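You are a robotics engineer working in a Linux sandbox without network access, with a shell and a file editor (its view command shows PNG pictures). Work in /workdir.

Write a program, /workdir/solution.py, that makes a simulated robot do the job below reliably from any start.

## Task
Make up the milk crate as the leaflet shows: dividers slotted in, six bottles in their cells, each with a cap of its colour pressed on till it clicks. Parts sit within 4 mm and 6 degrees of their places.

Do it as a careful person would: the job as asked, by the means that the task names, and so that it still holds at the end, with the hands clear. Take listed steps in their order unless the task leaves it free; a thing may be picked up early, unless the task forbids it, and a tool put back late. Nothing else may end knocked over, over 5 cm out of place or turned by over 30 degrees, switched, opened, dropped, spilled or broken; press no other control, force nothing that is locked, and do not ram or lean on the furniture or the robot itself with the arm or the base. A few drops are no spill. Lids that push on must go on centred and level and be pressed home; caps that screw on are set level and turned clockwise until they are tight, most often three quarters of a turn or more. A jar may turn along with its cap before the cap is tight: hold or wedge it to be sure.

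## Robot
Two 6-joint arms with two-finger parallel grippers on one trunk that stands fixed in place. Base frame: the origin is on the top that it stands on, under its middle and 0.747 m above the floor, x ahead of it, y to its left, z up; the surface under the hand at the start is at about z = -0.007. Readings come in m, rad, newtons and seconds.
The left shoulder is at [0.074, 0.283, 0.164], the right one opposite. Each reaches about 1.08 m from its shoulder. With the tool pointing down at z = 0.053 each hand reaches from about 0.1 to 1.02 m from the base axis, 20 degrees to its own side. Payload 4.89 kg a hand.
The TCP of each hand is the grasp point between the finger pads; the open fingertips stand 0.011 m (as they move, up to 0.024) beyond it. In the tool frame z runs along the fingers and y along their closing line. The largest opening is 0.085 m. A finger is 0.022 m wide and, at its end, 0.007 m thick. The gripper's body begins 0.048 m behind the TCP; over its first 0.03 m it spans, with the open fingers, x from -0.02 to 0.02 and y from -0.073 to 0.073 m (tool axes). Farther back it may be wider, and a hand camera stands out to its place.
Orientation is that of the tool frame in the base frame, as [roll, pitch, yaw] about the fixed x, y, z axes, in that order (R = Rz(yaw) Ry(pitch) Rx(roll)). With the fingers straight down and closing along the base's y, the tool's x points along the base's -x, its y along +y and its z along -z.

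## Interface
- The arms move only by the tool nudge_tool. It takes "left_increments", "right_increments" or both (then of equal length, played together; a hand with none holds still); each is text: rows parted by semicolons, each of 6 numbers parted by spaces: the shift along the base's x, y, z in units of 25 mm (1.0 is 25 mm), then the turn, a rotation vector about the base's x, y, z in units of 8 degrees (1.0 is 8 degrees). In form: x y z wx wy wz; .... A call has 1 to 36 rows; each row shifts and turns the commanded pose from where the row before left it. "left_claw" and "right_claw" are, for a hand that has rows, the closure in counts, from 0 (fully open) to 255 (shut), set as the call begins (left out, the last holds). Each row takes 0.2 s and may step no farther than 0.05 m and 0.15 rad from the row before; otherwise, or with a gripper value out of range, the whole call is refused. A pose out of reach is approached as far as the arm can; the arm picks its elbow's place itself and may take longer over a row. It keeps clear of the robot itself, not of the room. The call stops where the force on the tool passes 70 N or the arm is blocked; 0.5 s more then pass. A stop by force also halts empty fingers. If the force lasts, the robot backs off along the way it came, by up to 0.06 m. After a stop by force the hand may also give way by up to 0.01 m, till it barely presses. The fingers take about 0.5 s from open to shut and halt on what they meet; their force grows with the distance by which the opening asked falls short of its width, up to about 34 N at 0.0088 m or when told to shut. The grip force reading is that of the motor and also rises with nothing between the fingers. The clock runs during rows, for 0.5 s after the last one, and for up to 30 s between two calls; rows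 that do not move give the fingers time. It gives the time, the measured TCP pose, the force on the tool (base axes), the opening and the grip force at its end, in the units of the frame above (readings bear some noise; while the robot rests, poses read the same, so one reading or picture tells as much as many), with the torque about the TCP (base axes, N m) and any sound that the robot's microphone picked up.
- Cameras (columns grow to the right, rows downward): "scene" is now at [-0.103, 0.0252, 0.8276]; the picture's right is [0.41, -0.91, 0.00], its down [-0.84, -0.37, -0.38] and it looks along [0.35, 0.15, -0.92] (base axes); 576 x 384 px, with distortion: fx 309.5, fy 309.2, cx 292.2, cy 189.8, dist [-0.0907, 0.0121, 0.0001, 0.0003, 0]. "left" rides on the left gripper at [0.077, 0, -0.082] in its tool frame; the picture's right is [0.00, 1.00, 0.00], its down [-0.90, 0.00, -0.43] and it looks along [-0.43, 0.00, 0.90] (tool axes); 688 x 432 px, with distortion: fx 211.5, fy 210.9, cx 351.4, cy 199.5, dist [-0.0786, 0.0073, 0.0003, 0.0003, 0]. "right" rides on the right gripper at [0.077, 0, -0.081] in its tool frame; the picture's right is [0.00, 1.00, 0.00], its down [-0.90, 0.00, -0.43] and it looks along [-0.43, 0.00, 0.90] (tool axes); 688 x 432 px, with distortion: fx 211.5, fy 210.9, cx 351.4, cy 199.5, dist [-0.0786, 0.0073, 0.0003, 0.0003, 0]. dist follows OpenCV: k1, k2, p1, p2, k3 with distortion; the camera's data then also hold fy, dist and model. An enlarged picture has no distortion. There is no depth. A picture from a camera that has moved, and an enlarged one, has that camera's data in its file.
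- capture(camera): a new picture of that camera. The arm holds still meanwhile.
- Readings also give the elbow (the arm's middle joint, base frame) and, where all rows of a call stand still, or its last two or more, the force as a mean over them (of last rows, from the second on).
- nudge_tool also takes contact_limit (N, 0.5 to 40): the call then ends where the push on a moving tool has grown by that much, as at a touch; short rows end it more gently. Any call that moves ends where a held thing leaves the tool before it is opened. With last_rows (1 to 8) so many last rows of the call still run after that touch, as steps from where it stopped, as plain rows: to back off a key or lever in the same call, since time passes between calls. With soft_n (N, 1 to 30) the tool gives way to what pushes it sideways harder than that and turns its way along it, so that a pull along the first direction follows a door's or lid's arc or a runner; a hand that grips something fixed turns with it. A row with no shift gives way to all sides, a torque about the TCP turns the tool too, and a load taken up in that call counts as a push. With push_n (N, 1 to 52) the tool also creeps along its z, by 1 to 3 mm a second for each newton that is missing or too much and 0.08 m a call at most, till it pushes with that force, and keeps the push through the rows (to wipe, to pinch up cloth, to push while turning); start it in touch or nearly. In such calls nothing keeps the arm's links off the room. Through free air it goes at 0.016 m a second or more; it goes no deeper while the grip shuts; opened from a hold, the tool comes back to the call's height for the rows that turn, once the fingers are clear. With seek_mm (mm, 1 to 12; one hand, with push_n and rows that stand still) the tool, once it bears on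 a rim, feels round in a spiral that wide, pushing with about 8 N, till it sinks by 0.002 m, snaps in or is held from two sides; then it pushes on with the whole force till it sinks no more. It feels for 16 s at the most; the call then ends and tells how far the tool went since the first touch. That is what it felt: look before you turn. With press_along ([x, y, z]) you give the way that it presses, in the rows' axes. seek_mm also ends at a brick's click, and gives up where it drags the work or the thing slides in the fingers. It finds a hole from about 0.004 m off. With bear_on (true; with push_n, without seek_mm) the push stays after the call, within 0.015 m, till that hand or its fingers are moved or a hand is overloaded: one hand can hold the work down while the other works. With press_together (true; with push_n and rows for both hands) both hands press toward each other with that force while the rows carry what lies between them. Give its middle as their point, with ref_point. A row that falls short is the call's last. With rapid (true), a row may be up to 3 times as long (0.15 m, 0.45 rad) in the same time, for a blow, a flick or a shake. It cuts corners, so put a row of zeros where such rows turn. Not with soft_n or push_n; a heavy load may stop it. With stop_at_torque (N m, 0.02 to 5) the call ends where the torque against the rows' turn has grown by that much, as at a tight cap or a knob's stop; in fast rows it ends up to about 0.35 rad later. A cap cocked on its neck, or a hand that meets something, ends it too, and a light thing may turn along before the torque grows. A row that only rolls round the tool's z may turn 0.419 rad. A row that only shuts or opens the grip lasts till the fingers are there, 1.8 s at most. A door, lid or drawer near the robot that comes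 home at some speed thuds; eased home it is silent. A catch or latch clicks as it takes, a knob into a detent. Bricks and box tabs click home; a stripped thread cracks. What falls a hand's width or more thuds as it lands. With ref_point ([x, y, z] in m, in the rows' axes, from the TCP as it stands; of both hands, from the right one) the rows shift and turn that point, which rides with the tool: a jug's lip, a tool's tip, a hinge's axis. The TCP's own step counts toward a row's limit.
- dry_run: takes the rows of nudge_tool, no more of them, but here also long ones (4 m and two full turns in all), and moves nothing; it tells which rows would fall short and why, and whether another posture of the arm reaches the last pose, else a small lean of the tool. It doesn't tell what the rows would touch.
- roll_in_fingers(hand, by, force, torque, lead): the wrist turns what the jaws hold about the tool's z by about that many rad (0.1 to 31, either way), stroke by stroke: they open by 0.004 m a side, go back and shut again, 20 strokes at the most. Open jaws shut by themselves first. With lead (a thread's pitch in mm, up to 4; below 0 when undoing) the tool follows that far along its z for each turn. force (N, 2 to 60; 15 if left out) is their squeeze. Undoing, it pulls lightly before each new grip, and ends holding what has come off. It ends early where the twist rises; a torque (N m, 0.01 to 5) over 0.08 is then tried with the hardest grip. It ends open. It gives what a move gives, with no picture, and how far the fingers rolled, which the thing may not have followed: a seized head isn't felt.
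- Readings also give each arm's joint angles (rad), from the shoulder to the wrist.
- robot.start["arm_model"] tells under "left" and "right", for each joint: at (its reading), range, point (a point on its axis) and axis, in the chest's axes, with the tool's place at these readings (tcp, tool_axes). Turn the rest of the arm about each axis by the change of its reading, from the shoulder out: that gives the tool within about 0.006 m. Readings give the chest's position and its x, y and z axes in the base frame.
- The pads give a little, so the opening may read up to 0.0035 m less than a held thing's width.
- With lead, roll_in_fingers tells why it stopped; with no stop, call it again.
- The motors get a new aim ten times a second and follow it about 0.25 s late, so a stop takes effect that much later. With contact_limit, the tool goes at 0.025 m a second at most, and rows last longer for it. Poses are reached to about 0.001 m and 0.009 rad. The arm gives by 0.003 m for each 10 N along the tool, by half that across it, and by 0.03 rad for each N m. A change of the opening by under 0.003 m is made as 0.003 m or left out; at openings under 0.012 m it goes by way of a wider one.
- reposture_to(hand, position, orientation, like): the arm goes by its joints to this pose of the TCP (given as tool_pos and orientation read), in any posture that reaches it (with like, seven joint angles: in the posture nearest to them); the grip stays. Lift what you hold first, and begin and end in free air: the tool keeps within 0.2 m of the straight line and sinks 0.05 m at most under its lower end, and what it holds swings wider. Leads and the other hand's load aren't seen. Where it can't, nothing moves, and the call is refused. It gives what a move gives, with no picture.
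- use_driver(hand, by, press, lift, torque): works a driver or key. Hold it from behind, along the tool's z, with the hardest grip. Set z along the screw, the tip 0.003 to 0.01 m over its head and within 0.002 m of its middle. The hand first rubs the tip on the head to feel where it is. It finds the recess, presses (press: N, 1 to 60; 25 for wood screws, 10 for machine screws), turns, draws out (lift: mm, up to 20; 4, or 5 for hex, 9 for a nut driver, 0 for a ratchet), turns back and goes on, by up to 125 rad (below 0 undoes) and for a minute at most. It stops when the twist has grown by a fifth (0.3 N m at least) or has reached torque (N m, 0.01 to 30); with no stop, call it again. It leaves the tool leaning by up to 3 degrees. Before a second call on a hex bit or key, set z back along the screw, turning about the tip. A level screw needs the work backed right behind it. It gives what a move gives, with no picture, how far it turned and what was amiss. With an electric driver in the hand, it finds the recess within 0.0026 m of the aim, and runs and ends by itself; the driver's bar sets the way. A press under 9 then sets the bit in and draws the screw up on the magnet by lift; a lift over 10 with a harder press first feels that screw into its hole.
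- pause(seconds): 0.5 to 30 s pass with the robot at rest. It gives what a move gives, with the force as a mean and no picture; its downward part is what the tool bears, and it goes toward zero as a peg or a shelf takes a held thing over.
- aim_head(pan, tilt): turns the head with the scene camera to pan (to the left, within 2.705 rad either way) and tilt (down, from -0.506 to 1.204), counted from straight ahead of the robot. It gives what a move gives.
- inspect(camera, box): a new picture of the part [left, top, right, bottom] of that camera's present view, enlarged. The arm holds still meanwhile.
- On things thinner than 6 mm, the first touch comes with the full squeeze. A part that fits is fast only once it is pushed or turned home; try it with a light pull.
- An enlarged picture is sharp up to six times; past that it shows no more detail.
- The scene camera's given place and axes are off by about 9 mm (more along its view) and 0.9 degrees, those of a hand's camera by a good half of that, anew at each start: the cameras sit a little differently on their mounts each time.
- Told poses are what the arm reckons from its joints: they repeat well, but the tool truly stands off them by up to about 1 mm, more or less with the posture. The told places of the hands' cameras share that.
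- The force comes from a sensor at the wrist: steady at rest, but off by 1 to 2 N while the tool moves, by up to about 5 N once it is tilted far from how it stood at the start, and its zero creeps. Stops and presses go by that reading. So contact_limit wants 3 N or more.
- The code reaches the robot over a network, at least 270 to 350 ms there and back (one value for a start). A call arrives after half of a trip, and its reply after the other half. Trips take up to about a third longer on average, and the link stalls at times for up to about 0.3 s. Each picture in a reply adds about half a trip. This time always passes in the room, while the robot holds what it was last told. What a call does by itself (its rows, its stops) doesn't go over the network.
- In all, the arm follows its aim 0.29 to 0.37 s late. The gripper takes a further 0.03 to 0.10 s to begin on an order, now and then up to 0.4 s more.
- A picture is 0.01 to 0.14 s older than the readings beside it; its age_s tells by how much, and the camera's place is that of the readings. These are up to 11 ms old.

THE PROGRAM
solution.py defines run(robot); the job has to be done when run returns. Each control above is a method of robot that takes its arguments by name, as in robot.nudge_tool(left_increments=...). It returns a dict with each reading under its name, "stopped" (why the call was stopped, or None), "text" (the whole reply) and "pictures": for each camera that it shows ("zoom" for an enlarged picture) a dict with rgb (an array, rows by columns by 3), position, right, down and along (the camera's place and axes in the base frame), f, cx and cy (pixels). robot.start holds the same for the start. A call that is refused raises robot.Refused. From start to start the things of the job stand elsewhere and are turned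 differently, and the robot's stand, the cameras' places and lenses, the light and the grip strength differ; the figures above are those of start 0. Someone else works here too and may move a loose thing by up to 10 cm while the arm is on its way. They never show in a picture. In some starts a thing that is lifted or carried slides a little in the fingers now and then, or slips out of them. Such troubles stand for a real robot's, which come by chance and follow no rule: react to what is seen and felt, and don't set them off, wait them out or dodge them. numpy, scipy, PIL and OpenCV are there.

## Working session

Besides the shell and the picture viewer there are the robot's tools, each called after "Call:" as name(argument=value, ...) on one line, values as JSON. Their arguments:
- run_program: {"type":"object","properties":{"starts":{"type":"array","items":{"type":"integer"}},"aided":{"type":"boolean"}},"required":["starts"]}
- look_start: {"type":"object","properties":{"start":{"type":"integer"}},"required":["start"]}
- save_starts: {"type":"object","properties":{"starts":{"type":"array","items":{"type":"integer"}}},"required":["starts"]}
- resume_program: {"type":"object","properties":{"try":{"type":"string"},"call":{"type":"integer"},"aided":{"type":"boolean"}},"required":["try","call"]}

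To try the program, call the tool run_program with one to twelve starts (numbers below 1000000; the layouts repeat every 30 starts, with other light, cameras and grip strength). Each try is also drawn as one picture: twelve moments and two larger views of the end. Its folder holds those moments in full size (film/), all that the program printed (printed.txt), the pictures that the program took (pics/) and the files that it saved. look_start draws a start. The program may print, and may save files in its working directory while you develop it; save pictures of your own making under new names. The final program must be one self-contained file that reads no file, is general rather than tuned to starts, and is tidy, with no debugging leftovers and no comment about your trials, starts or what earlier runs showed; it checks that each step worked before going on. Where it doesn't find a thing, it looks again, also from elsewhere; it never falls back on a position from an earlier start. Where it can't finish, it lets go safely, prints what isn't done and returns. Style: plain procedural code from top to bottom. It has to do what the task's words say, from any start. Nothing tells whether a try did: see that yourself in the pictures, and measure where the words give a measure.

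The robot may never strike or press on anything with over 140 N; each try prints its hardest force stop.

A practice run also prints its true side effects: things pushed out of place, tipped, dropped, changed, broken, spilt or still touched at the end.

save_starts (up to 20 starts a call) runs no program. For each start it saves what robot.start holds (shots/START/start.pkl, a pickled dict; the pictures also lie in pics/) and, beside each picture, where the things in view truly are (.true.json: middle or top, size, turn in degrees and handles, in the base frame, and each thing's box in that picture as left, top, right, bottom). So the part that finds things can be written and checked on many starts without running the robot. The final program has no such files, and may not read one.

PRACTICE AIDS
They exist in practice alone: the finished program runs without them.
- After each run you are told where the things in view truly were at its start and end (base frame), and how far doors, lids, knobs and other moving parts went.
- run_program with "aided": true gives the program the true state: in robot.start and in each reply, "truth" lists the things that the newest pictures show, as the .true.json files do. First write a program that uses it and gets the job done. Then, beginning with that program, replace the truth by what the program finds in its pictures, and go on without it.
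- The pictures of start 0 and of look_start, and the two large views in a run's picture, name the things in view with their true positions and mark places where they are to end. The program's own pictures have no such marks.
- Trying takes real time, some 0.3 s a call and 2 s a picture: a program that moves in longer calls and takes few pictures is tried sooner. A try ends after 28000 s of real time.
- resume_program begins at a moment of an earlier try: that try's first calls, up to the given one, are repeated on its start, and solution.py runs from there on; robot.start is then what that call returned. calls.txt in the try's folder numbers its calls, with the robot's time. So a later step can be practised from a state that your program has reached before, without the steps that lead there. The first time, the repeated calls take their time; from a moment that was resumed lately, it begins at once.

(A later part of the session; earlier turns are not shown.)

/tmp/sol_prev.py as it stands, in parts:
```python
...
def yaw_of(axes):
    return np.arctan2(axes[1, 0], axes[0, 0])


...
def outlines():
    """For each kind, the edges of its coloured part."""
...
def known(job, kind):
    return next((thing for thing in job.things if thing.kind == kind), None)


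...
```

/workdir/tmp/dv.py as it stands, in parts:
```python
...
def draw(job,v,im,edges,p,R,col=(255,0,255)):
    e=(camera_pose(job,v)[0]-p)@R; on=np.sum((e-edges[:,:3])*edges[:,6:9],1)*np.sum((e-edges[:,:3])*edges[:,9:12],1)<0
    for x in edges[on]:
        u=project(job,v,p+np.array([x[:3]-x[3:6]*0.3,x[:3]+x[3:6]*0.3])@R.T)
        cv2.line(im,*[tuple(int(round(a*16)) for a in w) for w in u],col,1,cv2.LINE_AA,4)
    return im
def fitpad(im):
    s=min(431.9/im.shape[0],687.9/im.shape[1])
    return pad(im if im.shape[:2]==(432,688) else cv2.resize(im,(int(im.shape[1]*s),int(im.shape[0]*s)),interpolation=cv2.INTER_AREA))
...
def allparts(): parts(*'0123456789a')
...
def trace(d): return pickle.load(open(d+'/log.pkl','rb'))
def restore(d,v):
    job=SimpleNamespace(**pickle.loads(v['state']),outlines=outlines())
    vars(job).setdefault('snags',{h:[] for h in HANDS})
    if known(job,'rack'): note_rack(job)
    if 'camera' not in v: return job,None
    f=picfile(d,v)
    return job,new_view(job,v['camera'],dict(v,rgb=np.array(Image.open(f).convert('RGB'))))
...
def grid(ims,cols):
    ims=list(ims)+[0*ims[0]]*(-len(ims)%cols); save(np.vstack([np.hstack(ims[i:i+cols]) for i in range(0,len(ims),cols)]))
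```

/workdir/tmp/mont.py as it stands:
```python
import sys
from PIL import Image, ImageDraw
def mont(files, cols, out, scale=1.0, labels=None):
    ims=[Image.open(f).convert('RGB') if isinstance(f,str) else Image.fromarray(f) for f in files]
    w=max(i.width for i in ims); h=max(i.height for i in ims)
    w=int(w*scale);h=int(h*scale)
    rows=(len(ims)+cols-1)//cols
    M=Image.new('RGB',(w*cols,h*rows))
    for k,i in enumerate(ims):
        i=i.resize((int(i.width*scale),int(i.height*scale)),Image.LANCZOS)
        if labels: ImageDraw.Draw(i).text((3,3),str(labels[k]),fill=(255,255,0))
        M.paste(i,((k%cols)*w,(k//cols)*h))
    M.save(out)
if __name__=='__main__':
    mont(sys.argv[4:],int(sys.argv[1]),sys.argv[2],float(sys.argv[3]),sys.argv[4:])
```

```bash
cd /workdir && cat dev/p5_see.py dev/p6_find.py
```

```text
# ---------------------------------------------------------------- pictures
# A view is a picture with its camera's pose. A field tells how well each of its pixels suits a colour.
# A pose is judged by how sharply that field falls off across the outline that the thing would have there.

HUES = {"wood": (33, 17), "red": (0, 13), "green": (130, 45), "blue": (221, 17)}  # middle and half width, degrees
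ACROSS = np.linspace(-1, 1, 6)  # where the field is read, from inside the outline to outside it
STEP = np.array([1, 1, 1, -1, -1, -1]) / 3
LINE = np.array([-1, 1, 3, 3, 1, -1]) / 6
LINKAGE = np.array([(0.0, y, z) for y in (-0.055, 0.055) for z in (-0.09, -0.035)])  # too little shows through its gaps


def new_view(job, camera, picture):
    view = SimpleNamespace(
        camera=camera, rgb=picture["rgb"], fields={}, position=np.array(picture["position"]),
        axes=np.stack([picture["right"], picture["down"], picture["along"]], 1),
        focal=np.array([picture["f"], picture.get("fy", picture["f"])]),
        middle=np.array([picture["cx"], picture["cy"]]), bulge=picture.get("dist", (0.0, 0.0))[:2])
    view.hidden = robot_shadow(job, view)
    if camera not in job.gains:
        # Most of the table is bare and grey, which tells the camera's colour cast.
        grey = table_pixels(job, view, view.rgb + 1.0)
        job.gains[camera] = np.nanmedian(grey.mean(1, keepdims=True) / grey, 0)
    return view


def robot_shadow(job, view):
    """A picture that is NaN where the robot and what it holds stand in the view and zero elsewhere."""
    image = np.zeros(view.rgb.shape[:2], np.float32)
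    balls = [(middle + share * half.max() * axes[:, np.argmax(half)], np.median(half))
             for _, middle, axes, half in MAST[1:3] for share in np.linspace(-0.9, 0.9, 30)] + [(0.04 * UP, 0.05)]
    for hand in HANDS:
        middles, radii, links = arm_balls(hand, joints_of(job, hand), hand_balls(finger_gap(job, hand)))
        balls += [*zip(middles[0], 0.9 * radii), *((np.r_[links[0][0][0, :2], z], 0.07) for z in (0.02, 0.1, 0.18))]
    position, axes = camera_pose(job, view)
    circle = np.array([heading(angle) for angle in np.arange(10) * np.pi / 5])
    for middle, radius in balls:
        ahead = (middle - position) @ axes
        if ahead[2] > radius:
            blot_out(image, pixels(view, ahead + radius * unit(np.cross(ahead, circle))))
    for hand in HANDS:
        if job.held[hand]:
            blot_out(image, project(job, view, hull_points(job, held_thing(job, hand))))
    if view.camera in HANDS:
        position, axes = tool_pose(job, view.camera)
        blot_out(image, project(job, view, position + LINKAGE @ axes.T))
    return image


def blot_out(image, corners):
    cv2.fillConvexPoly(image, cv2.convexHull(corners.round().astype(np.int32)), np.nan)


def table_grid(job, middle, reach, step):
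    x, y = (np.arange(m - r, m + r + step / 2, step) for m, r in zip(middle, reach))
    return np.stack(np.meshgrid(x, y, [job.table]), -1).reshape(-1, 3)


def table_pixels(job, view, image):
    return sample(image.astype(np.float32), project(job, view, table_grid(job, (0.3, 0.0), (0.25, 0.5), 0.01)))


def camera_pose(job, view):
    mount = job.mounts[view.camera]
    return view.position + view.axes @ mount[:3], view.axes @ turn(mount[3:])


def pixels(view, points):
    """Where points that are given in the camera's axes show in the picture."""
    flat = points[..., :2] / np.maximum(points[..., 2:], 0.002)
    square = np.minimum(flat[..., :1] ** 2 + flat[..., 1:] ** 2, 9)
    return np.clip(view.middle + view.focal * flat * (1 + square * (view.bulge[0] + view.bulge[1] * square)), -9e3, 9e3)


def project(job, view, points):
    position, axes = camera_pose(job, view)
    return pixels(view, (points - position) @ axes)


def sample(image, places):
    """The picture's values at these pixels; NaN outside it."""
    rows = np.resize(places, (len(places) // 1024 + 1, 1024, 2)).astype(np.float32)
    values = cv2.remap(image, rows, None, cv2.INTER_LINEAR, borderValue=(np.nan,) * 3)
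    return values.reshape(-1, *image.shape[2:])[:len(places)]


def field(job, view, name):
    if name not in view.fields:
        rgb = cv2.GaussianBlur(view.rgb.astype(np.float32), (0, 0), 0.7) * job.gains[view.camera]
        hue, saturation, value = cv2.split(cv2.cvtColor(rgb, cv2.COLOR_RGB2HSV))
        strength = saturation * value / (value + 20)
        if name == "paper":
            white = np.log(rgb.min(2) + 10)
            result = np.clip((white - np.nanmedian(table_pixels(job, view, white))) / 0.4, 0, 1)
        elif name == "glass":
            result = np.minimum(cv2.morphologyEx(np.log(rgb + 10), cv2.MORPH_GRADIENT, np.ones((3, 3))).max(2) / 0.25, 1)
        elif name == "dark line":
            width = int(np.clip(view.focal[0] / 60, 2, 15)) * 2 + 1
            result = np.minimum(cv2.morphologyEx(np.log(value + 15), cv2.MORPH_BLACKHAT, np.ones((width, width))), 1)
        elif name == "plywood":  # the dividers are lighter and yellower than the rack
            result = np.clip(rgb @ [-0.02, 0.05, -0.03], 0, 1) * field(job, view, "wood")
        elif name == "light wood":
            light = cv2.morphologyEx(np.log(value + 10), cv2.MORPH_TOPHAT, np.ones((19, 19)))
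            result = np.minimum(light / 0.6, 1) * field(job, view, "wood")
        else:
            middle, half = HUES[name]
            off = np.abs((hue - middle + 180) % 360 - 180)
            result = np.clip((half - off) / 5 + 0.5, 0, 1) * np.clip((strength - 0.08) / 0.28, 0, 1)
        view.fields[name] = result.astype(np.float32)
    return view.fields[name]


def edges_of(solid, profile=STEP):
    """A solid's edges in short pieces: middle, extent, the normals of the two faces that meet there, profile."""
    is_round, middle, axes, half = solid
    if is_round:
        corners = np.array([half[0] * 1.006 * heading(angle) for angle in np.arange(24) * np.pi / 12])
    else:
        corners = np.array([(1, 1, 0), (-1, 1, 0), (-1, -1, 0), (1, -1, 0)]) * half
    following = np.roll(corners, -1, 0)
    sides, rise = unit(np.cross(following - corners, UP)), half[2] * UP
    pieces = []
    for a, b, side, last_side in zip(corners, following, sides, np.roll(sides, 1, 0)):
        for start, end, face in ((a + rise, b + rise, UP), (a - rise, b - rise, -UP), (a - rise, a + rise, last_side)):
            count = int(6 * np.linalg.norm(end - start) / max(*half, 0.06)) + 1
            extent = (end - start) / count
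            pieces += [np.r_[middle + axes @ (start + (i + 0.5) * extent), axes @ extent, axes @ side, axes @ face,
                             profile] for i in range(count)]
    return np.array(pieces)


def contrast(view, image, edges, positions, axes, margin):
    """For each pose, in the camera's axes: how well the field suits the outline, and what share of that is seen."""
    points, extents, first, second = (edges[:, i:i + 3] for i in (0, 3, 6, 9))
    eyes = -np.einsum("ni,nij->nj", positions, axes)
    a, b = (eyes @ normals.T - np.sum(points * normals, 1) for normals in (first, second))
    pose, piece = np.nonzero(a * b < 0)
    rays = points[piece] - eyes[pose]
    outward = unit(first[piece] * np.abs(b[pose, piece, None]) + second[piece] * np.abs(a[pose, piece, None]))
    lengths = np.linalg.norm(np.cross(extents[piece], unit(rays)), axis=1)
    on, beside = (pixels(view, np.einsum("nij,nj->ni", axes[pose], r)) for r in (rays, rays + margin * outward))
    values = sample(image, (on[:, None] + ACROSS[:, None] * (beside - on)[:, None]).reshape(-1, 2))
    drops = np.sum(values.reshape(-1, len(ACROSS)) * edges[piece, 12:], 1)
    shares = lengths / np.bincount(pose, lengths, len(eyes))[pose]
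    return [np.bincount(pose, shares * part, len(eyes)) for part in (np.nan_to_num(drops), np.isfinite(drops))]


def scores(job, views, images, edges, positions, axes, margin):
    """For each pose in the base frame: the contrast along all that the views see of its outline."""
    axes = np.broadcast_to(axes, (len(positions), 3, 3))
    poses = [camera_pose(job, view) for view in views]
    total, seen = np.sum([contrast(view, image, edges, (positions - place) @ frame, frame.T @ axes, margin)
                          for view, image, (place, frame) in zip(views, images, poses)], 0)
    return pooled(total, seen, len(views))


def pooled(total, seen, count):
    """A mean over what was seen in so many views, drawn toward zero where that is little."""
    return total / (0.75 * seen + 0.25 * np.sqrt(count))


def best_fit(merit, spread, margins):
    """The offsets, of about this spread, at which merit(offsets, margin) peaks; found by narrowing random draws."""
    chance, spread = np.random.default_rng(0), np.array(spread, float)
    free = np.count_nonzero(spread)
    best, steps = 0 * spread, np.diag(spread)
    for margin in np.r_[np.geomspace(*margins, 4 + 2 * free), [margins[1]] * free]:
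        draws = chance.normal(size=(15 * free, len(steps) + len(spread)))
        draws = draws @ np.r_[steps, np.diag(spread) * 0.1 * margin / margins[0]]
        trials = best + np.r_[draws, -draws]
        far = np.sum((trials / np.maximum(spread, 1e-9)) ** 2, 1)
        leaders = trials[np.argsort(0.001 * far - merit(trials, margin))[:6 * free]]
        best, steps = leaders.mean(0), (leaders - best) / np.sqrt(len(leaders))
    return best, merit(best[None], margins[1])[0]


# ---------------------------------------------------------------- finding things

TABLE_MIDDLE, TABLE_REACH = np.array([0.25, 0.0]), np.array([0.5, 0.8])
LABEL = drum(BOTTLE_RADIUS, 0.026, 0.096)
RACK_SEATS = (("long divider", RACK_PITCH), ("short divider", 0.0), ("short divider", -RACK_PITCH))
MOUTH = edges_of(drum(0.0163, BOTTLE_HEIGHT - 0.0001, BOTTLE_HEIGHT), LINE)
BARE_GLASS = np.r_[edges_of(drum(0.0275, 0.001, 0.1), LINE), edges_of(drum(0.0175, 0.122, 0.145), LINE)]
BARE_GLASS = BARE_GLASS[(BARE_GLASS[:, 2] < 0.026) | (BARE_GLASS[:, 2] > 0.125)]
USUAL_SCORE = {"leaflet": 0.35, "crate": 0.75, "rack": 0.4, "bottle": 0.65, "cap": 0.85}
SLOTS = {"long divider": [(-CELL / 2, 0.0, 0.0555), (CELL / 2, 0.0, 0.0555)], "short divider": [(0.0, 0.0, 0.0185)]}


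def rack_outline(seats):
    return np.concatenate([edges_of(block([0.12, 0.12, WALL]))] +
                          [edges_of(block(BOARDS[kind], WALL, seat)) for kind, seat in seats])


def outlines():
    """For each kind, the edges of its coloured part."""
    edges = {kind: edges_of(solids[0]) for kind, solids in SOLIDS.items()}
    edges["rack"] = rack_outline(RACK_SEATS)
    edges["leaflet"] = np.r_[edges["leaflet"], edges_of(sheet(0.39, 0.065, 0.0, 0.06), -STEP),
                             edges_of(sheet(0.39, 0.05, 0.0, 0.19), -STEP)]  # the two rows of drawings
    edges["bottle"] = np.r_[edges_of(LABEL), edges_of(drum(BOTTLE_RADIUS, 0.096, 0.1), -STEP)[1::3]]
    return edges


def hull_points(job, thing):
    edges = job.outlines[thing.kind]
    return in_base(thing, edges[:, :3] + 0.002 * edges[:, 6:9])


def attitudes(kind):
    """The ways that a thing can rest on the table, as (offset of its frame, axes)."""
    count = {"leaflet": 48, "rack": 24, "crate": 12, "bottle": 1, "cap": 1}[kind]
    ways = [(np.zeros(3), turn(-i * 2 * np.pi / max(count, 24) * UP)) for i in range(count)]
    if kind == "leaflet":
        return [(offset, axes) for offset, axes in ways if axes[0, 1] > 0.45]
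    if kind == "bottle":
        ways += [(BOTTLE_RADIUS * UP - axes @ LABEL[1], axes) for axes in HALF_CIRCLE @ ON_ITS_SIDE]
    return ways


def unexplained(job, views, colour, *but):
    """The fields of a colour, without what the robot and the known things cover, but for these and what is in them."""
    images = [field(job, view, colour) + view.hidden for view in views]
    for thing in job.things:
        if not any(other is thing or other is thing.home and colour == "wood" for other in but):
            for view, image in zip(views, images):
                blot_out(image, project(job, view, hull_points(job, thing)))
    return images


def mouths(job, view, places):
    """How clearly a bottle's mouth, a thin dark ring, shows near each place at a standing bottle's height."""
    step = 0.002
    if "rings" not in view.fields:
        grid = table_grid(job, TABLE_MIDDLE, TABLE_REACH, step)
        light = cv2.GaussianBlur(np.log(view.rgb.mean(2, dtype=np.float32) + 10), (0, 0), 0.6)
        flat = sample(light, project(job, view, grid + BOTTLE_HEIGHT * UP)).reshape(-1, len(np.unique(grid[:, 0])))
        rings = 0
        for angle in np.arange(20) * np.pi / 10:
            inside, on, outside = (np.roll(flat, np.round(radius / step * heading(angle)[:2]).astype(int), (1, 0))
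                                   for radius in (0.0115, 0.0163, 0.021))
            rings += np.nan_to_num(np.clip((np.minimum(inside, outside) - on) / 0.12, -0.5, 1)) / 20
        view.fields["rings"] = np.mean([cv2.dilate(rings, np.ones((n, n))) for n in (3, 7, 11, 17)], 0)
    return (sample(view.fields["rings"], (places[:, :2] - TABLE_MIDDLE + TABLE_REACH) / step) +
            sample(view.hidden, project(job, view, places + BOTTLE_HEIGHT * UP)))


def likeness(job, views, images, kind, positions, axes, margin=0.012):
    """How well the views show such a thing at each position: about 1 where it is there."""
    result = scores(job, views, images, job.outlines[kind], positions, axes, margin) / USUAL_SCORE[kind]
    if kind == "bottle" and axes[2, 2] > 0.9:
        rings = [mouths(job, view, positions) for view in views]
        return 1.2 * result + 0.6 * pooled(np.nansum(rings, 0), np.isfinite(rings).sum(0), len(views))
    return result


def candidates(job, views, images, kind, colour, places):
    """The few poses on the table that best suit a thing of this kind."""
    found, kept = [], []
    middles = places + {"cap": 0.01, "bottle": 0.04, "crate": 0.05, "rack": 0.02}.get(kind, 0) * UP
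    hints = [sample(cv2.blur(cv2.dilate(np.nan_to_num(image), np.ones((5, 5))), (9, 9)) + 0 * image,
                    project(job, view, middles)) for view, image in zip(views, images)]
    hints = pooled(np.nansum(hints, 0), np.isfinite(hints).sum(0), len(views))
    places = places[np.argsort(-hints)[:min(800 if colour in ("wood", "paper") else 200, np.sum(hints > 0.05))]]
    for offset, axes in attitudes(kind) if len(places) else ():
        merit = likeness(job, views, images, kind, places + offset, axes, 0.018)
        found += [(merit[i], places[i], offset, axes) for i in np.argsort(-merit)[:100]]
    for _, place, offset, axes in sorted(found, key=lambda pose: -pose[0]):
        if len(kept) < 8 and all(np.linalg.norm(place - other) > 0.035 for other, _ in kept):
            kept.append((place, new_thing(kind, place + offset, axes, colour)))
    return [thing for _, thing in kept]


def refine(job, cues, start, spread, margins, frame=LEVEL):
    """The score and the pose that best suit the cues (views, fields, edges), within a spread of shifts and turns."""
    position, axes = start
    pivot = axes @ cues[0][2][:, :3].mean(0)

    def poses(offsets):
        turns = turn(offsets[..., 3:] @ frame.T)
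        return position + offsets[..., :3] @ frame.T + pivot - turns @ pivot, turns @ axes

    def merit(offsets, margin):
        return sum(scores(job, *cue, *poses(offsets), margin) for cue in cues)

    offset, score = best_fit(merit, spread, margins)
    return score, poses(offset)


def settle(job, views, images, thing):
    """Refines a candidate's pose. A lying bottle's label looks much alike four ways; the bare glass tells which."""
    lying = is_lying_bottle(thing)
    middle, fits = in_base(thing, LABEL[1]), []
    for spin in turn(np.arange(4 if lying else 1)[:, None] * np.pi / 2 * UP):
        start = middle + spin @ (thing.position - middle), spin @ thing.axes
        score, pose = refine(job, [(views, images, job.outlines[thing.kind])], start,
                             [0.004, 0.004, 0, 0, 0, 0.2 if lying else 0.1], (0.015, 0.003 if lying else 0.008))
        if lying:
            glass = [field(job, view, "glass") + view.hidden for view in views]
            score += scores(job, views, glass, BARE_GLASS, pose[0][None], pose[1], 0.006)[0]
        fits.append((score, pose))
    thing.position, thing.axes = max(fits, key=lambda fit: fit[0])[1]


def find(job, views, colour, kinds, places, least):
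    """Adds to the known things those of these kinds that the views show at one of the places, the clearest first."""
    kinds, images = list(kinds), unexplained(job, views, colour)
    places = places[solid_distance(places + 0.03 * UP, solids_of(job.things) + MAST) > 0.01]
    options = [thing for kind in sorted(set(kinds)) for thing in candidates(job, views, images, kind, colour, places)]
    while options:
        merits = [likeness(job, views, images, thing.kind, thing.position[None], thing.axes)[0] for thing in options]
        if max(merits) < least:
            break
        thing = options[np.argmax(merits)]
        settle(job, views, images, thing)
        job.things.append(thing)
        kinds.remove(thing.kind)
        images = unexplained(job, views, colour)
        options = [other for other in options if other.kind in kinds and
                   solid_distance(middle_of(other), solids_of([thing])) > 0.012]


def find_board(job, views, board, reach):
    """Finds a fallen divider round about its place, however it lies or leans. Tells whether it was found."""
    images = unexplained(job, views, "plywood", board, known(job, "rack"), known(job, "leaflet"))
    cue, middle = (views, images, job.outlines[board.kind]), SOLIDS[board.kind][0][1]
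    places, guesses = table_grid(job, middle_of(board)[:2], (reach, reach), 0.015), []
    for spin, lean in itertools.product(HALF_CIRCLE, np.arange(-2, 4) * np.pi / 6):
        axes = spin @ turn([lean, 0.0, 0.0])
        positions = places + (0.016 + 0.028 * np.cos(lean) ** 2) * UP - axes @ middle
        merit = scores(job, *cue, positions, axes, 0.018)
        guesses.append((merit.max(), (positions[np.argmax(merit)], axes)))
    fits = [refine(job, [cue], pose, [0.008] * 3 + [0.15] * 3, (0.015, 0.002))
            for _, pose in sorted(guesses, key=lambda guess: -guess[0])[:12]]
    score, (position, axes) = max(fits, key=lambda fit: fit[0])
    if score < 0.13:
        return False
    slots = np.concatenate([edges_of((False, np.array(slot), LEVEL, np.array([0.0002, 0.0002, 0.0175])), LINE)
                            for slot in SLOTS[board.kind]])
    # The slots tell which edge is its top, unless it still stands.
    positions, axes = np.array([position, position + 2 * axes @ middle]), axes @ [LEVEL, UPSIDE_DOWN]
    way = np.argmax(axes[:, 2, 2] ** 5 - scores(job, views, images, slots, positions, axes, 0.008))
    board.position, board.axes = positions[way], axes[way]
    return True


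def shift(job, thing, position, axes):
    """Gives the thing a new pose; what stands in it goes along."""
    if thing.kind == "crate" and axes[:, 0] @ thing.axes[:, 0] < 0:
        axes = turn(np.pi * UP) @ axes
    spin = axes @ thing.axes.T
    for other in job.things:
        if other.home is thing:
            other.position, other.axes = position + spin @ (other.position - thing.position), spin @ other.axes
    thing.position, thing.axes = position, axes


def find_again(job, views, thing, least):
    """Looks for a known thing round about its place. Tells whether it was found."""
    things = job.things
    job.things = [other for other in things if other is not thing and other.home is not thing]
    count = len(job.things)
    find(job, views, thing.colour, [thing.kind], table_grid(job, middle_of(thing)[:2], (0.12, 0.12), 0.01), least)
    found, job.things = job.things[count:], things
    if found:
        shift(job, thing, found[0].position, found[0].axes)
    return bool(found)


def keep_track(job, views):
    """Follows the loose things that no longer show at their places but clearly do nearby."""
    for thing in job.things:
        if thing.home is None and thing.kind not in ("leaflet", *BOARDS):
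            images = unexplained(job, views, thing.colour, thing)
            here = likeness(job, views, images, thing.kind, thing.position[None], thing.axes)[0]
            if here < 0.35:
                find_again(job, views, thing, 0.55 + max(here, 0))


def landmarks(job, thing):
    """The edges that best tell a thing's pose from near by, for each field that they show in."""
    if thing.kind == "bottle" and is_upright(thing):
        # In the crate the label is hidden.
        return {"dark line": MOUTH} if thing.home else {"dark line": MOUTH, thing.colour: job.outlines["bottle"]}
    if thing.kind in BOARDS and thing.home:
        length, thickness, height = BOARDS[thing.kind]
        return {"light wood": edges_of(block([length, thickness, 0.0001], height))}
    return {thing.colour: job.outlines[thing.kind]}


def measure(job, views, thing):
    """Fits the pose of a thing that is seen from near by. Tells whether it is where it was taken to be."""
    cues = [(views, unexplained(job, views, name, thing) if name == "wood" else [field(job, v, name) for v in views],
             edges) for name, edges in landmarks(job, thing).items()]
    if thing.kind in BOARDS:
        freedom = [0, 0.004, 0, 0, 0, 0.1], (0.006, 0.002), thing.axes
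    else:
        is_round = thing.colour != "wood" and is_upright(thing)
        freedom = [0.004, 0.004, 0, 0, 0, 0 if is_round else 0.04], (0.012, 0.002)
    score, pose = refine(job, cues, (thing.position, thing.axes), *freedom)
    found = score > {"rack": 0.12, "crate": 0.15}.get(thing.kind, 0.22) * np.sqrt(len(cues))
    if found:
        shift(job, thing, *pose)
    return found


def calibrate(job, views, crate, height_doubt):
    """Fits how a camera sits on its mount, and the crate's pose with it, to that camera's close-ups of the crate."""
    corners, seen = CRATE * [(x, y, 1) for x in (-0.5, 0.5) for y in (-0.5, 0.5)], []
    for view in views:
        cues = [([view], [field(job, view, "wood") + view.hidden], job.outlines["crate"])]
        _, pose = refine(job, cues, (crate.position, crate.axes), [0.008] * 3 + [0, 0, 0.04], (0.025, 0.003))
        score, pose = refine(job, cues, pose, [0.001] * 3 + [0.01] * 3, (0.003, 0.001))
        if score > 0.2:
            seen.append((view, project(job, view, pose[0] + corners @ pose[1].T)))

    def misses(x):
        points = crate.position + x[6:9] + corners @ (turn(x[9] * UP) @ crate.axes).T
        result = [x[:3] / 0.01, x[3:6] / 0.015, [x[8] / height_doubt]]
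        for view, places in seen:
            ahead = ((points - view.position) @ view.axes - x[:3]) @ turn(x[3:6])
            result.append(((pixels(view, ahead) - places) / view.focal * ahead[:, 2:] / 0.0005).ravel())
        return np.concatenate(result)

    fit = least_squares(misses, np.zeros(10), loss="soft_l1", x_scale=0.001)
    if len(seen) < 4 or np.abs(fit.fun).mean() > 2:
        return False
    job.mounts[views[0].camera] = fit.x[:6]
    shift(job, crate, crate.position + fit.x[6:9], turn(fit.x[9] * UP) @ crate.axes)
    return True
```

```bash
cd /workdir && cat dev/p7_grip.py dev/p8_survey.py
```

```text
# ---------------------------------------------------------------- choosing grips
# A hold is the pose of a thing in the tool frame. A grip is a hand, a hold, and the tool poses that lead to it.

WIDTH = {"long divider": 0.004, "short divider": 0.004, "bottle": 2 * NECK_RADIUS, "cap": 2 * CAP_RADIUS}
CRUISE = 0.18  # over the table: higher than all that stands on it
HOVER, STAND_OFF = 0.06, 0.13  # back along the fingers: from a thing at rest, and from one in the other hand


def new_hold(pinch, width, depth, tilt=0.0, cost=0.0, attitude=None):
    """The pads pinch this point of the thing, `depth` behind their tips. With an attitude it is only a makeshift."""
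    axes = tool_axes(0.0, tilt).T @ (LEVEL if attitude is None else attitude)
    return SimpleNamespace(position=(tip_length(width) - depth) * UP - axes @ pinch, axes=axes, width=width, cost=cost,
                           makeshift=attitude is not None)


def usual_hold(kind, tilt=0.0):
    if kind in BOARDS:
        # A short divider is held off its middle, where it crosses the long one.
        return new_hold([0.0 if kind == "long divider" else -0.022, 0.0, 0.056], WIDTH[kind], 0.02)
    if kind == "bottle":
        return new_hold(0.135 * UP, WIDTH[kind], 0.012, tilt, 4 * abs(tilt))
    pinch = 0.0075 * UP + 0.006 * np.sign(tilt) * tool_axes(0.0, tilt)[:, 0]
    return new_hold(pinch, WIDTH[kind], 0.005 - 0.004 * abs(tilt), tilt, 4 * abs(tilt))


def holds_for(thing):
    if is_fallen_board(thing):
        length, thickness, height = BOARDS[thing.kind]
        end, lean = length / 2 - 0.01, np.clip(np.arcsin(thing.axes[2, 2]), -0.5, 0.5)
        by_edges = [new_hold([x, 0.0, height / 2], height * np.cos(roll), depth + abs(height / 2 * np.sin(roll)), 0.0,
                             3 - 200 * depth + 10 * abs(x) + abs(roll), turn([np.pi / 2 - roll, 0.0, 0.0]))
                    for x in (-end, -0.03, 0.03, end) for depth in (0.009, 0.005) for roll in (0, lean / 2, lean)]
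        by_end = [new_hold([-side * end, 0.0, height / 2 + 0.025 * np.cos(swing)], thickness, 0.01, 0.0, 2,
                           turn([0.0, side * swing, 0.0])) for side in (-1, 1) for swing in np.arange(0, 3, 0.3)]
        return [usual_hold(thing.kind)] + by_edges + by_end
    if thing.kind in BOARDS:
        return [usual_hold(thing.kind)]
    if thing.kind == "cap":
        return [usual_hold("cap", tilt) for tilt in (0, 0.25, -0.25, 0.5, -0.5, 0.75, -0.75)]
    if is_upright(thing):
        return [usual_hold("bottle", tilt) for tilt in (0, 0.3, -0.3, 0.6, -0.6, 0.9, -0.9, 1.2)]
    return [new_hold(0.08 * UP, 2 * BOTTLE_RADIUS, 0.014, tilt, 4 * abs(tilt + 1)) for tilt in (-1, -0.8, -1.25, -1.5)]


def tool_poses(kind, position, axes, hold):
    """The tool poses at which the held thing has this pose, or one that is alike."""
    spins = np.arange(0, 2 * np.pi - 0.01, np.pi if kind in BOARDS else np.pi / 12)
    tool = axes @ turn(spins[:, None] * UP) @ hold.axes.T
    return position - tool @ hold.position, tool


def clearance(job, hand, positions, axes, balls, solids):
    """For each tool pose the least room to the things about; -1 where the arm can't take that pose."""
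    joints = inverse(hand, positions, axes)
    result = np.full(len(joints), -1.0)
    least, most = swing_range(hand, joints_of(job, hand)[0], solids)
    able = within_limits(joints) & (joints[:, 0] > least) & (joints[:, 0] < most)
    if able.any():
        room, spare = room_left(hand, joints[able], balls, solids, job.table - 0.02)
        room[:, :len(LINK_OF_BALL)] -= 0.008
        result[able] = np.where(spare.min(1) > 0, np.minimum(room, 0.008 + spare).min(1), -1.0)
    return result


def distrust(job, hand, joints):
    """A cost for arm poses that are like those in which something has gone wrong."""
    return sum(np.maximum(2 - 3 * effort(snag, joints), 0) for snag in job.snags[hand])


def obstacles(job, thing, home):
    """The solids that the hand has to keep off while it takes this thing out of a home, or sets it in."""
    others = without(job.things, thing)
    if thing.kind not in BOARDS:
        return solids_of(others)
    if home:
        return solids_of([other for other in others if other is not home and other.home is not home])
    # The fingertips have to come down to what a fallen divider lies on.
    beds = [block([3.0, 3.0, 0.1], job.table - 0.1), *solids_of([other for other in others if other.kind == "rack"])]
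    return (solids_of([other for other in others if other.kind != "rack"]) +
            [(is_round, middle - 0.005 * UP, axes, half) for is_round, middle, axes, half in beds])


def highest(job, hand, position, axes, balls, solids, most):
    """The highest place, up to `most` above this one, that the tool can go straight up to."""
    line = position + np.linspace(0, max(most, 0), 12)[:, None] * UP
    room = clearance(job, hand, line, axes, balls, solids)
    return line[max(np.sum(np.cumprod(room > min(room[0] - 0.002, 0.004))) - 1, 0)]


def rise(job, hand, height):
    """Goes straight up to this height, or as near to it as the arm can."""
    position, axes = job.aim[hand]
    top = highest(job, hand, position, axes, riding_balls(job, hand), [], height - position[2])
    if top[2] > position[2] + 0.002:
        glide(job, hand, top)


def grips_on(job, thing):
    """The grips that have room at the thing, the best first."""
    grips, solids = [], obstacles(job, thing, thing.home)
    for hand, hold in itertools.product(job.calibrated, holds_for(thing)):
        opening = min(hold.width + 0.022, FULL_GAP)
        positions, axes = tool_poses(thing.kind, thing.position, thing.axes, hold)
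        offsets = [0, -0.5 * HOVER * axes[..., 2], -HOVER * axes[..., 2], 0.03 * UP]
        room = np.min([clearance(job, hand, positions + offset, axes, hand_balls(opening), solids)
                       for offset in offsets], 0)
        joints = inverse(hand, positions, axes)
        able = (room > 0.003) & ((np.abs(axes[:, 2, 1]) < 0.15) | (thing.kind in BOARDS))
        costs = (hold.cost + 100 * np.maximum(0.018 - room, 0) + distrust(job, hand, joints)
                 + 0.3 * effort(joints_of(job, hand), joints) + np.maximum(1.2 - joints[:, 2], 0))
        grips += [SimpleNamespace(thing=thing, hand=hand, hold=hold, opening=opening, position=positions[i],
                                  axes=axes[i], cost=costs[i]) for i in np.flatnonzero(able)]
    return sorted(grips, key=lambda grip: grip.cost)


def settings(job, grip, goal, start):
    """The tool poses that set the held thing at the goal, the best first, each with the place to come down from."""
    thing, hand, hold = grip.thing, grip.hand, grip.hold
    positions, axes = tool_poses(thing.kind, goal.position, goal.axes, hold)
    over = positions + (CRUISE - WALL if goal.home else 0.1) * UP
    if goal.home and thing.kind == "cap":
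        over = positions - 0.09 * axes[..., 2]  # back along the fingers it leaves the camera a view of the mouth
    elif goal.home and axes[0, 2, 0] < 0:
        over -= axes[..., 2] * [0.14, 0.14, 0.0]  # a camera that looks outward has to stand back to see the crate
    balls, solids = hand_balls(hold.width + 0.011), obstacles(job, thing, goal.home)
    room = np.min([clearance(job, hand, at, axes, balls, solids)
                   for at in (positions + 0.03 * UP, *np.linspace(positions, over, 4))], 0)
    joints = inverse(hand, positions, axes)
    costs = 100 * np.maximum(0.015 - room, 0) + 0.5 * effort(start, joints) + distrust(job, hand, joints)
    if thing.kind == "bottle":
        # The fingers open across the crate, where the walls stand firm; the short dividers would swing aside.
        costs += 8 * np.abs(axes[:, :, 1] @ goal.axes[:, 0])
    return [(positions[i], axes[i], over[i]) for i in np.argsort(costs) if room[i] > 0.002]


def meetings(job, grip, start):
    """Ways to pass the held thing to the other hand in the air: the giver's tool pose and the taker's grip."""
    thing, hands, holds = grip.thing, (grip.hand, OTHER[grip.hand]), (grip.hold, usual_hold(grip.thing.kind))
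    gaps, solids = (grip.opening, holds[1].width + 0.022), obstacles(job, thing, None)
    chance, count = np.random.default_rng(0), 3000
    places = chance.normal([0.28, 0.0, 0.38], [0.07, 0.12, 0.05], (count, 3))
    attitude = Rotation.from_quat(chance.normal(size=(count, 4))).as_matrix()
    spins = np.pi * chance.integers(2, size=count) + (0 if thing.kind in BOARDS else np.pi / 2)
    axes = [attitude @ holds[0].axes.T, attitude @ turn(spins[:, None] * UP) @ holds[1].axes.T]
    positions = [places - a @ hold.position for a, hold in zip(axes, holds)]
    room = np.min([clearance(job, hand, p - back * a[..., 2], a, hand_balls(gap), solids)
                   for hand, p, a, gap in zip(hands, positions, axes, gaps) for back in (0, STAND_OFF)], 0)
    joints, ways = [inverse(*pose) for pose in zip(hands, positions, axes)], []
    for i in np.flatnonzero(room > 0.04):
        (first, first_radii, _), (second, second_radii, _) = (
            arm_balls(hand, q[i], hand_balls(gap)) for hand, q, gap in zip(hands, joints, gaps))
        apart = np.min(np.linalg.norm(first[0][:, None] - second[0], axis=2) - first_radii[:, None] - second_radii)
        if apart > 0.008:
            cost = effort(start, joints[0][i]) + effort(joints_of(job, hands[1]), joints[1][i]) - 50 * min(apart, 0.03)
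            ways.append((positions[0][i], axes[0][i], SimpleNamespace(
                thing=thing, hand=hands[1], hold=holds[1], opening=gaps[1], position=positions[1][i], axes=axes[1][i],
                cost=cost + abs(joints[0][i, 4] - np.pi / 2) + abs(joints[1][i, 4] - np.pi / 2))))
    return sorted(ways, key=lambda way: way[2].cost)


def can_carry(job, grip, goal):
    """Whether the hand has a free way to the grip and on to the goal. Notes where it comes from and lifts to."""
    hand, thing = grip.hand, grip.thing
    balls, near = hand_balls(grip.opening), obstacles(job, thing, thing.home)
    loaded = np.r_[hand_balls(grip.hold.width), load_balls(thing.kind, grip.hold)]
    hover = grip.position - HOVER * grip.axes[:, 2]
    grip.lookout = highest(job, hand, hover, grip.axes, balls, near, job.table + CRUISE + 0.025 - hover[2])
    grip.lifted = highest(job, hand, grip.position, grip.axes, loaded, near,
                          max(job.table + CRUISE - thing.position[2], 0.03))
    poses = inverse(hand, np.array([grip.lookout, grip.position, grip.lifted]), grip.axes)
    ends = meetings(job, grip, poses[2]) if grip.hold.makeshift else settings(job, grip, goal, poses[2])
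    if (not ends or grip.lifted[2] < grip.position[2] + 0.015 or
            plan_way(job, hand, joints_of(job, hand), poses, balls, solids_of(job.things)) is None):
        return False
    if grip.hold.makeshift:
        return OTHER[hand] in job.calibrated
    position, axes, over = ends[0]
    others = solids_of(without(job.things, thing))
    return plan_way(job, hand, poses[2], inverse(hand, np.array([over, position]), axes), loaded, others) is not None


def choose_grip(job, errands):
    """The best grip that serves one of the errands (thing, place), with its place; None where there is none."""
    options = [(grip, place) for thing, place in errands for grip in grips_on(job, thing)]
    options.sort(key=lambda option: option[0].cost - urgency(option[0].thing))
    return next(((grip, place) for grip, place in options if can_carry(job, grip, goal_of(job, place))), None)


def urgency(thing):
    """A bottle that stands within the sweep of a shoulder hinders that arm, so it goes first."""
    distance = min(np.linalg.norm((thing.position - SHOULDER * MIRROR[hand])[:2]) for hand in HANDS)
    return 100 * max(0.25 - distance, 0) if thing.kind == "bottle" and is_upright(thing) else 0.0


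# ---------------------------------------------------------------- looking round

COLUMNS = {"blue": -CELL, "green": 0.0, "red": CELL}  # along the crate, as the leaflet has them
STOCK = [("paper", ["leaflet"]), ("wood", ["crate"]), ("wood", ["rack"]),
         *((colour, ["bottle", "cap"] * 2) for colour in COLUMNS)]
LOOKING_HEIGHT = 0.38
VANTAGES = (((0.46, -0.12), np.pi, 0.4), ((0.14, -0.1), -np.pi / 2, 0.3), ((0.25, -0.66), np.pi / 2, 0.45))
# Close-ups of the crate, as the tool's turn, its tilt and its distance.
CLOSE_UPS = ((-1.6, -0.5, 0.22), (-1.6, 0, 0.3), (-1.6, 0, 0.09), (1.6, 0, 0.09), (1.6, 0, 0.3), (1.6, -0.5, 0.22))


def look(job, camera):
    return new_view(job, camera, job.robot.capture(camera=camera)["pictures"][camera])


def look_closely(job, view, things):
    """An enlarged view of the part where these things show."""
    points = [in_base(thing, edges[:, :3]) for thing in things for edges in landmarks(job, thing).values()]
    places = np.clip(project(job, view, np.concatenate(points)), 14, np.subtract(view.rgb.shape[1::-1], 14))
    box = np.r_[places.min(0) - 14, places.max(0) + 14]
    reply = job.robot.inspect(camera=view.camera, box=[int(side) for side in box])
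    return new_view(job, view.camera, reply["pictures"]["zoom"])


def known(job, kind):
    return next((thing for thing in job.things if thing.kind == kind), None)


def missing(job, colour, kinds):
    things = job.things + [grip.thing for grip in job.held.values() if grip]
    return list((Counter(kinds) - Counter(thing.kind for thing in things if thing.colour == colour)).elements())


def take_stock(job, views, least):
    """Finds in the views what is not known yet. Tells whether all is known then."""
    for colour, kinds in STOCK:
        wanted = missing(job, colour, kinds)
        if not wanted:
            continue
        if colour == "paper":
            places = table_grid(job, (0.45, 0.0), (0.25, 0.4), 0.015)
        elif colour == "wood":
            places = table_grid(job, (0.35, 0.0), (0.3, 0.55), 0.015)
        else:
            places = table_grid(job, TABLE_MIDDLE, TABLE_REACH - 0.03, 0.01)
        find(job, views, colour, wanted, places, least)
        rack = known(job, "rack")
        if rack and wanted == ["rack"]:
            job.things += [new_thing(kind, in_base(rack, [0.0, seat, WALL]), rack.axes, home=rack)
                           for kind, seat in RACK_SEATS]
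    return not any(missing(job, *entry) for entry in STOCK)


def overview(job):
    """Views of the whole table. The shoulders don't turn for them, since a bottle may stand unseen in their sweep."""
    free = [hand for hand in HANDS if not job.held[hand]]
    for hand in free:
        rise(job, hand, LOOKING_HEIGHT)
        travel(job, hand, *forward(hand, [joints_of(job, hand)[0], -0.2, 1.63, 1.18, np.pi / 2, 0.0])[:2], FULL_GAP)
    views = [look(job, camera) for camera in job.mounts]
    for hand, target in itertools.product(free, ((0.0, -0.5, 0.0), (0.1, 0.2, 0.0))):
        knuckle = job.aim[hand][0] - HAND * job.aim[hand][1][:, 2]
        way = target * MIRROR[hand] - knuckle
        axes = tool_axes(np.arctan2(way[1], way[0]), 0.75)
        if travel(job, hand, knuckle + HAND * axes[:, 2], axes):
            views.append(look(job, hand))
    return views


def search(job, least=0.4):
    """Looks from more and more places till all things are known. Returns the views."""
    views = overview(job)
    keep_track(job, views)
    complete = take_stock(job, views, least)
    for (place, yaw, tilt), hand in itertools.product(VANTAGES, HANDS):
        pose = [*place, LOOKING_HEIGHT] * MIRROR[hand], tool_axes(yaw * MIRROR[hand][1], tilt)
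        if not complete and not job.held[hand] and travel(job, hand, *pose):
            views += [look(job, hand), look(job, "scene")]
            complete = take_stock(job, views, least) or take_stock(job, views[-2:], 0.55)
    return views


def trace_board(job, board):
    """Looks at a fallen divider from several sides to learn how it lies. Tells whether it was found."""
    spot, views = np.r_[middle_of(board)[:2], job.table + 0.03], []
    hands = sorted(job.calibrated, key=lambda hand: np.linalg.norm(spot - SHOULDER * MIRROR[hand]))
    for yaw, tilt in ((1.6, 0.0), (2.3, -0.3), (np.pi, 0.4), (4.0, -0.3), (4.7, 0.0), (0.0, -0.2)):
        axes = tool_axes(yaw, tilt)
        hand = next((hand for hand in hands if travel(job, hand, spot - axes @ [-0.045, 0, 0.17], axes, FULL_GAP)), None)
        if hand:
            views.append(look(job, hand))
    return bool(views) and any(find_board(job, views, board, reach) for reach in (0.15, 0.3))


def calibrate_hand(job, hand):
    """Takes the close-ups of the crate that tell how this hand's camera sits. Returns the wide views from there."""
    crate, views, close_ups = known(job, "crate"), [], []
    top = in_base(crate, CRATE[2] * UP)
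    swing = inverse(hand, top, tool_axes(np.pi))[0]
    for spin, tilt, distance in CLOSE_UPS:
        axes = tool_axes(np.pi + MIRROR[hand][1] * (swing + spin), tilt)
        if any(travel(job, hand, top - (distance + more) * axes[:, 2], axes, FULL_GAP) for more in (0, 0.04, 0.08)):
            views.append(look(job, hand))
            close_ups.append(look_closely(job, views[-1], [crate]))
    if close_ups and calibrate(job, close_ups, crate, 0.0005 if job.calibrated else 0.01):
        job.calibrated.append(hand)
        for thing in job.things:
            if crate is not thing and crate is not thing.home:
                thing.position = thing.position + (crate.position[2] - job.table) * UP
        job.table = crate.position[2]
    return views


def survey(job):
    """Finds all things roughly, calibrates the hands' cameras, and then finds them anew in all that was seen."""
    job.reading = job.robot.aim_head(pan=0.0, tilt=1.2)
    views = search(job, 0.25)
    if known(job, "crate") and known(job, "rack"):
        for hand in HANDS:
            views += calibrate_hand(job, hand)
        measure(job, views, known(job, "rack"))
        job.things = [thing for thing in job.things if thing.colour not in COLUMNS]
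        if not take_stock(job, views, 0.35):
            search(job)
```

```bash
cd /workdir && cat > tmp/c1.py <<'EOF'
import sys; sys.path.insert(0,'tmp')
import dv; dv.allparts(); from dv import *
d='/workdir/runs/'+sys.argv[1]
T=[v for v in trace(d) if 'camera' in v]
print([(v['n'],v['camera'],v['stack'][-1]) for v in T][:40])
end=[v for v in trace(d) if v['stack']==['transfer']][0]
J,_=restore(d,end); rack=known(J,'rack'); print(rack.position,np.degrees(yaw_of(rack.axes)))
ims=[]
for v in T[:9]:
    job,view=restore(d,v); im=view.rgb.copy(); draw(J,view,im,J.outlines['rack'],rack.position,rack.axes)
    ims.append(cv2.resize(fitpad(im),None,fx=.75,fy=.75,interpolation=cv2.INTER_AREA))
grid(ims,3)
EOF
python tmp/c1.py 039_start256
```

```text
[(6, 'scene', 'search'), (7, 'left', 'search'), (8, 'right', 'search'), (10, 'left', 'search'), (12, 'left', 'search'), (14, 'right', 'search'), (16, 'right', 'search'), (18, 'left', 'search'), (19, 'scene', 'search'), (22, 'left', 'calibrate_hand'), (23, 'left', 'calibrate_hand'), (25, 'left', 'calibrate_hand'), (26, 'left', 'calibrate_hand'), (28, 'left', 'calibrate_hand'), (29, 'left', 'calibrate_hand'), (31, 'left', 'calibrate_hand'), (32, 'left', 'calibrate_hand'), (34, 'left', 'calibrate_hand'), (35, 'left', 'calibrate_hand'), (37, 'left', 'calibrate_hand'), (38, 'left', 'calibrate_hand'), (41, 'right', 'calibrate_hand'), (42, 'right', 'calibrate_hand'), (44, 'right', 'calibrate_hand'), (45, 'right', 'calibrate_hand'), (47, 'right', 'calibrate_hand'), (48, 'right', 'calibrate_hand'), (50, 'right', 'calibrate_hand'), (51, 'right', 'calibrate_hand'), (53, 'right', 'calibrate_hand'), (54, 'right', 'calibrate_hand'), (56, 'right', 'calibrate_hand'), (57, 'right', 'calibrate_hand'), (59, 'right', 'close_in'), (63, 'scene', 'search'),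 (64, 'left', 'search'), (65, 'right', 'search'), (67, 'left', 'search'), (69, 'left', 'search'), (71, 'right', 'search')]
[ 0.3933 -0.3421 -0.0034] -168.68431478878136
```

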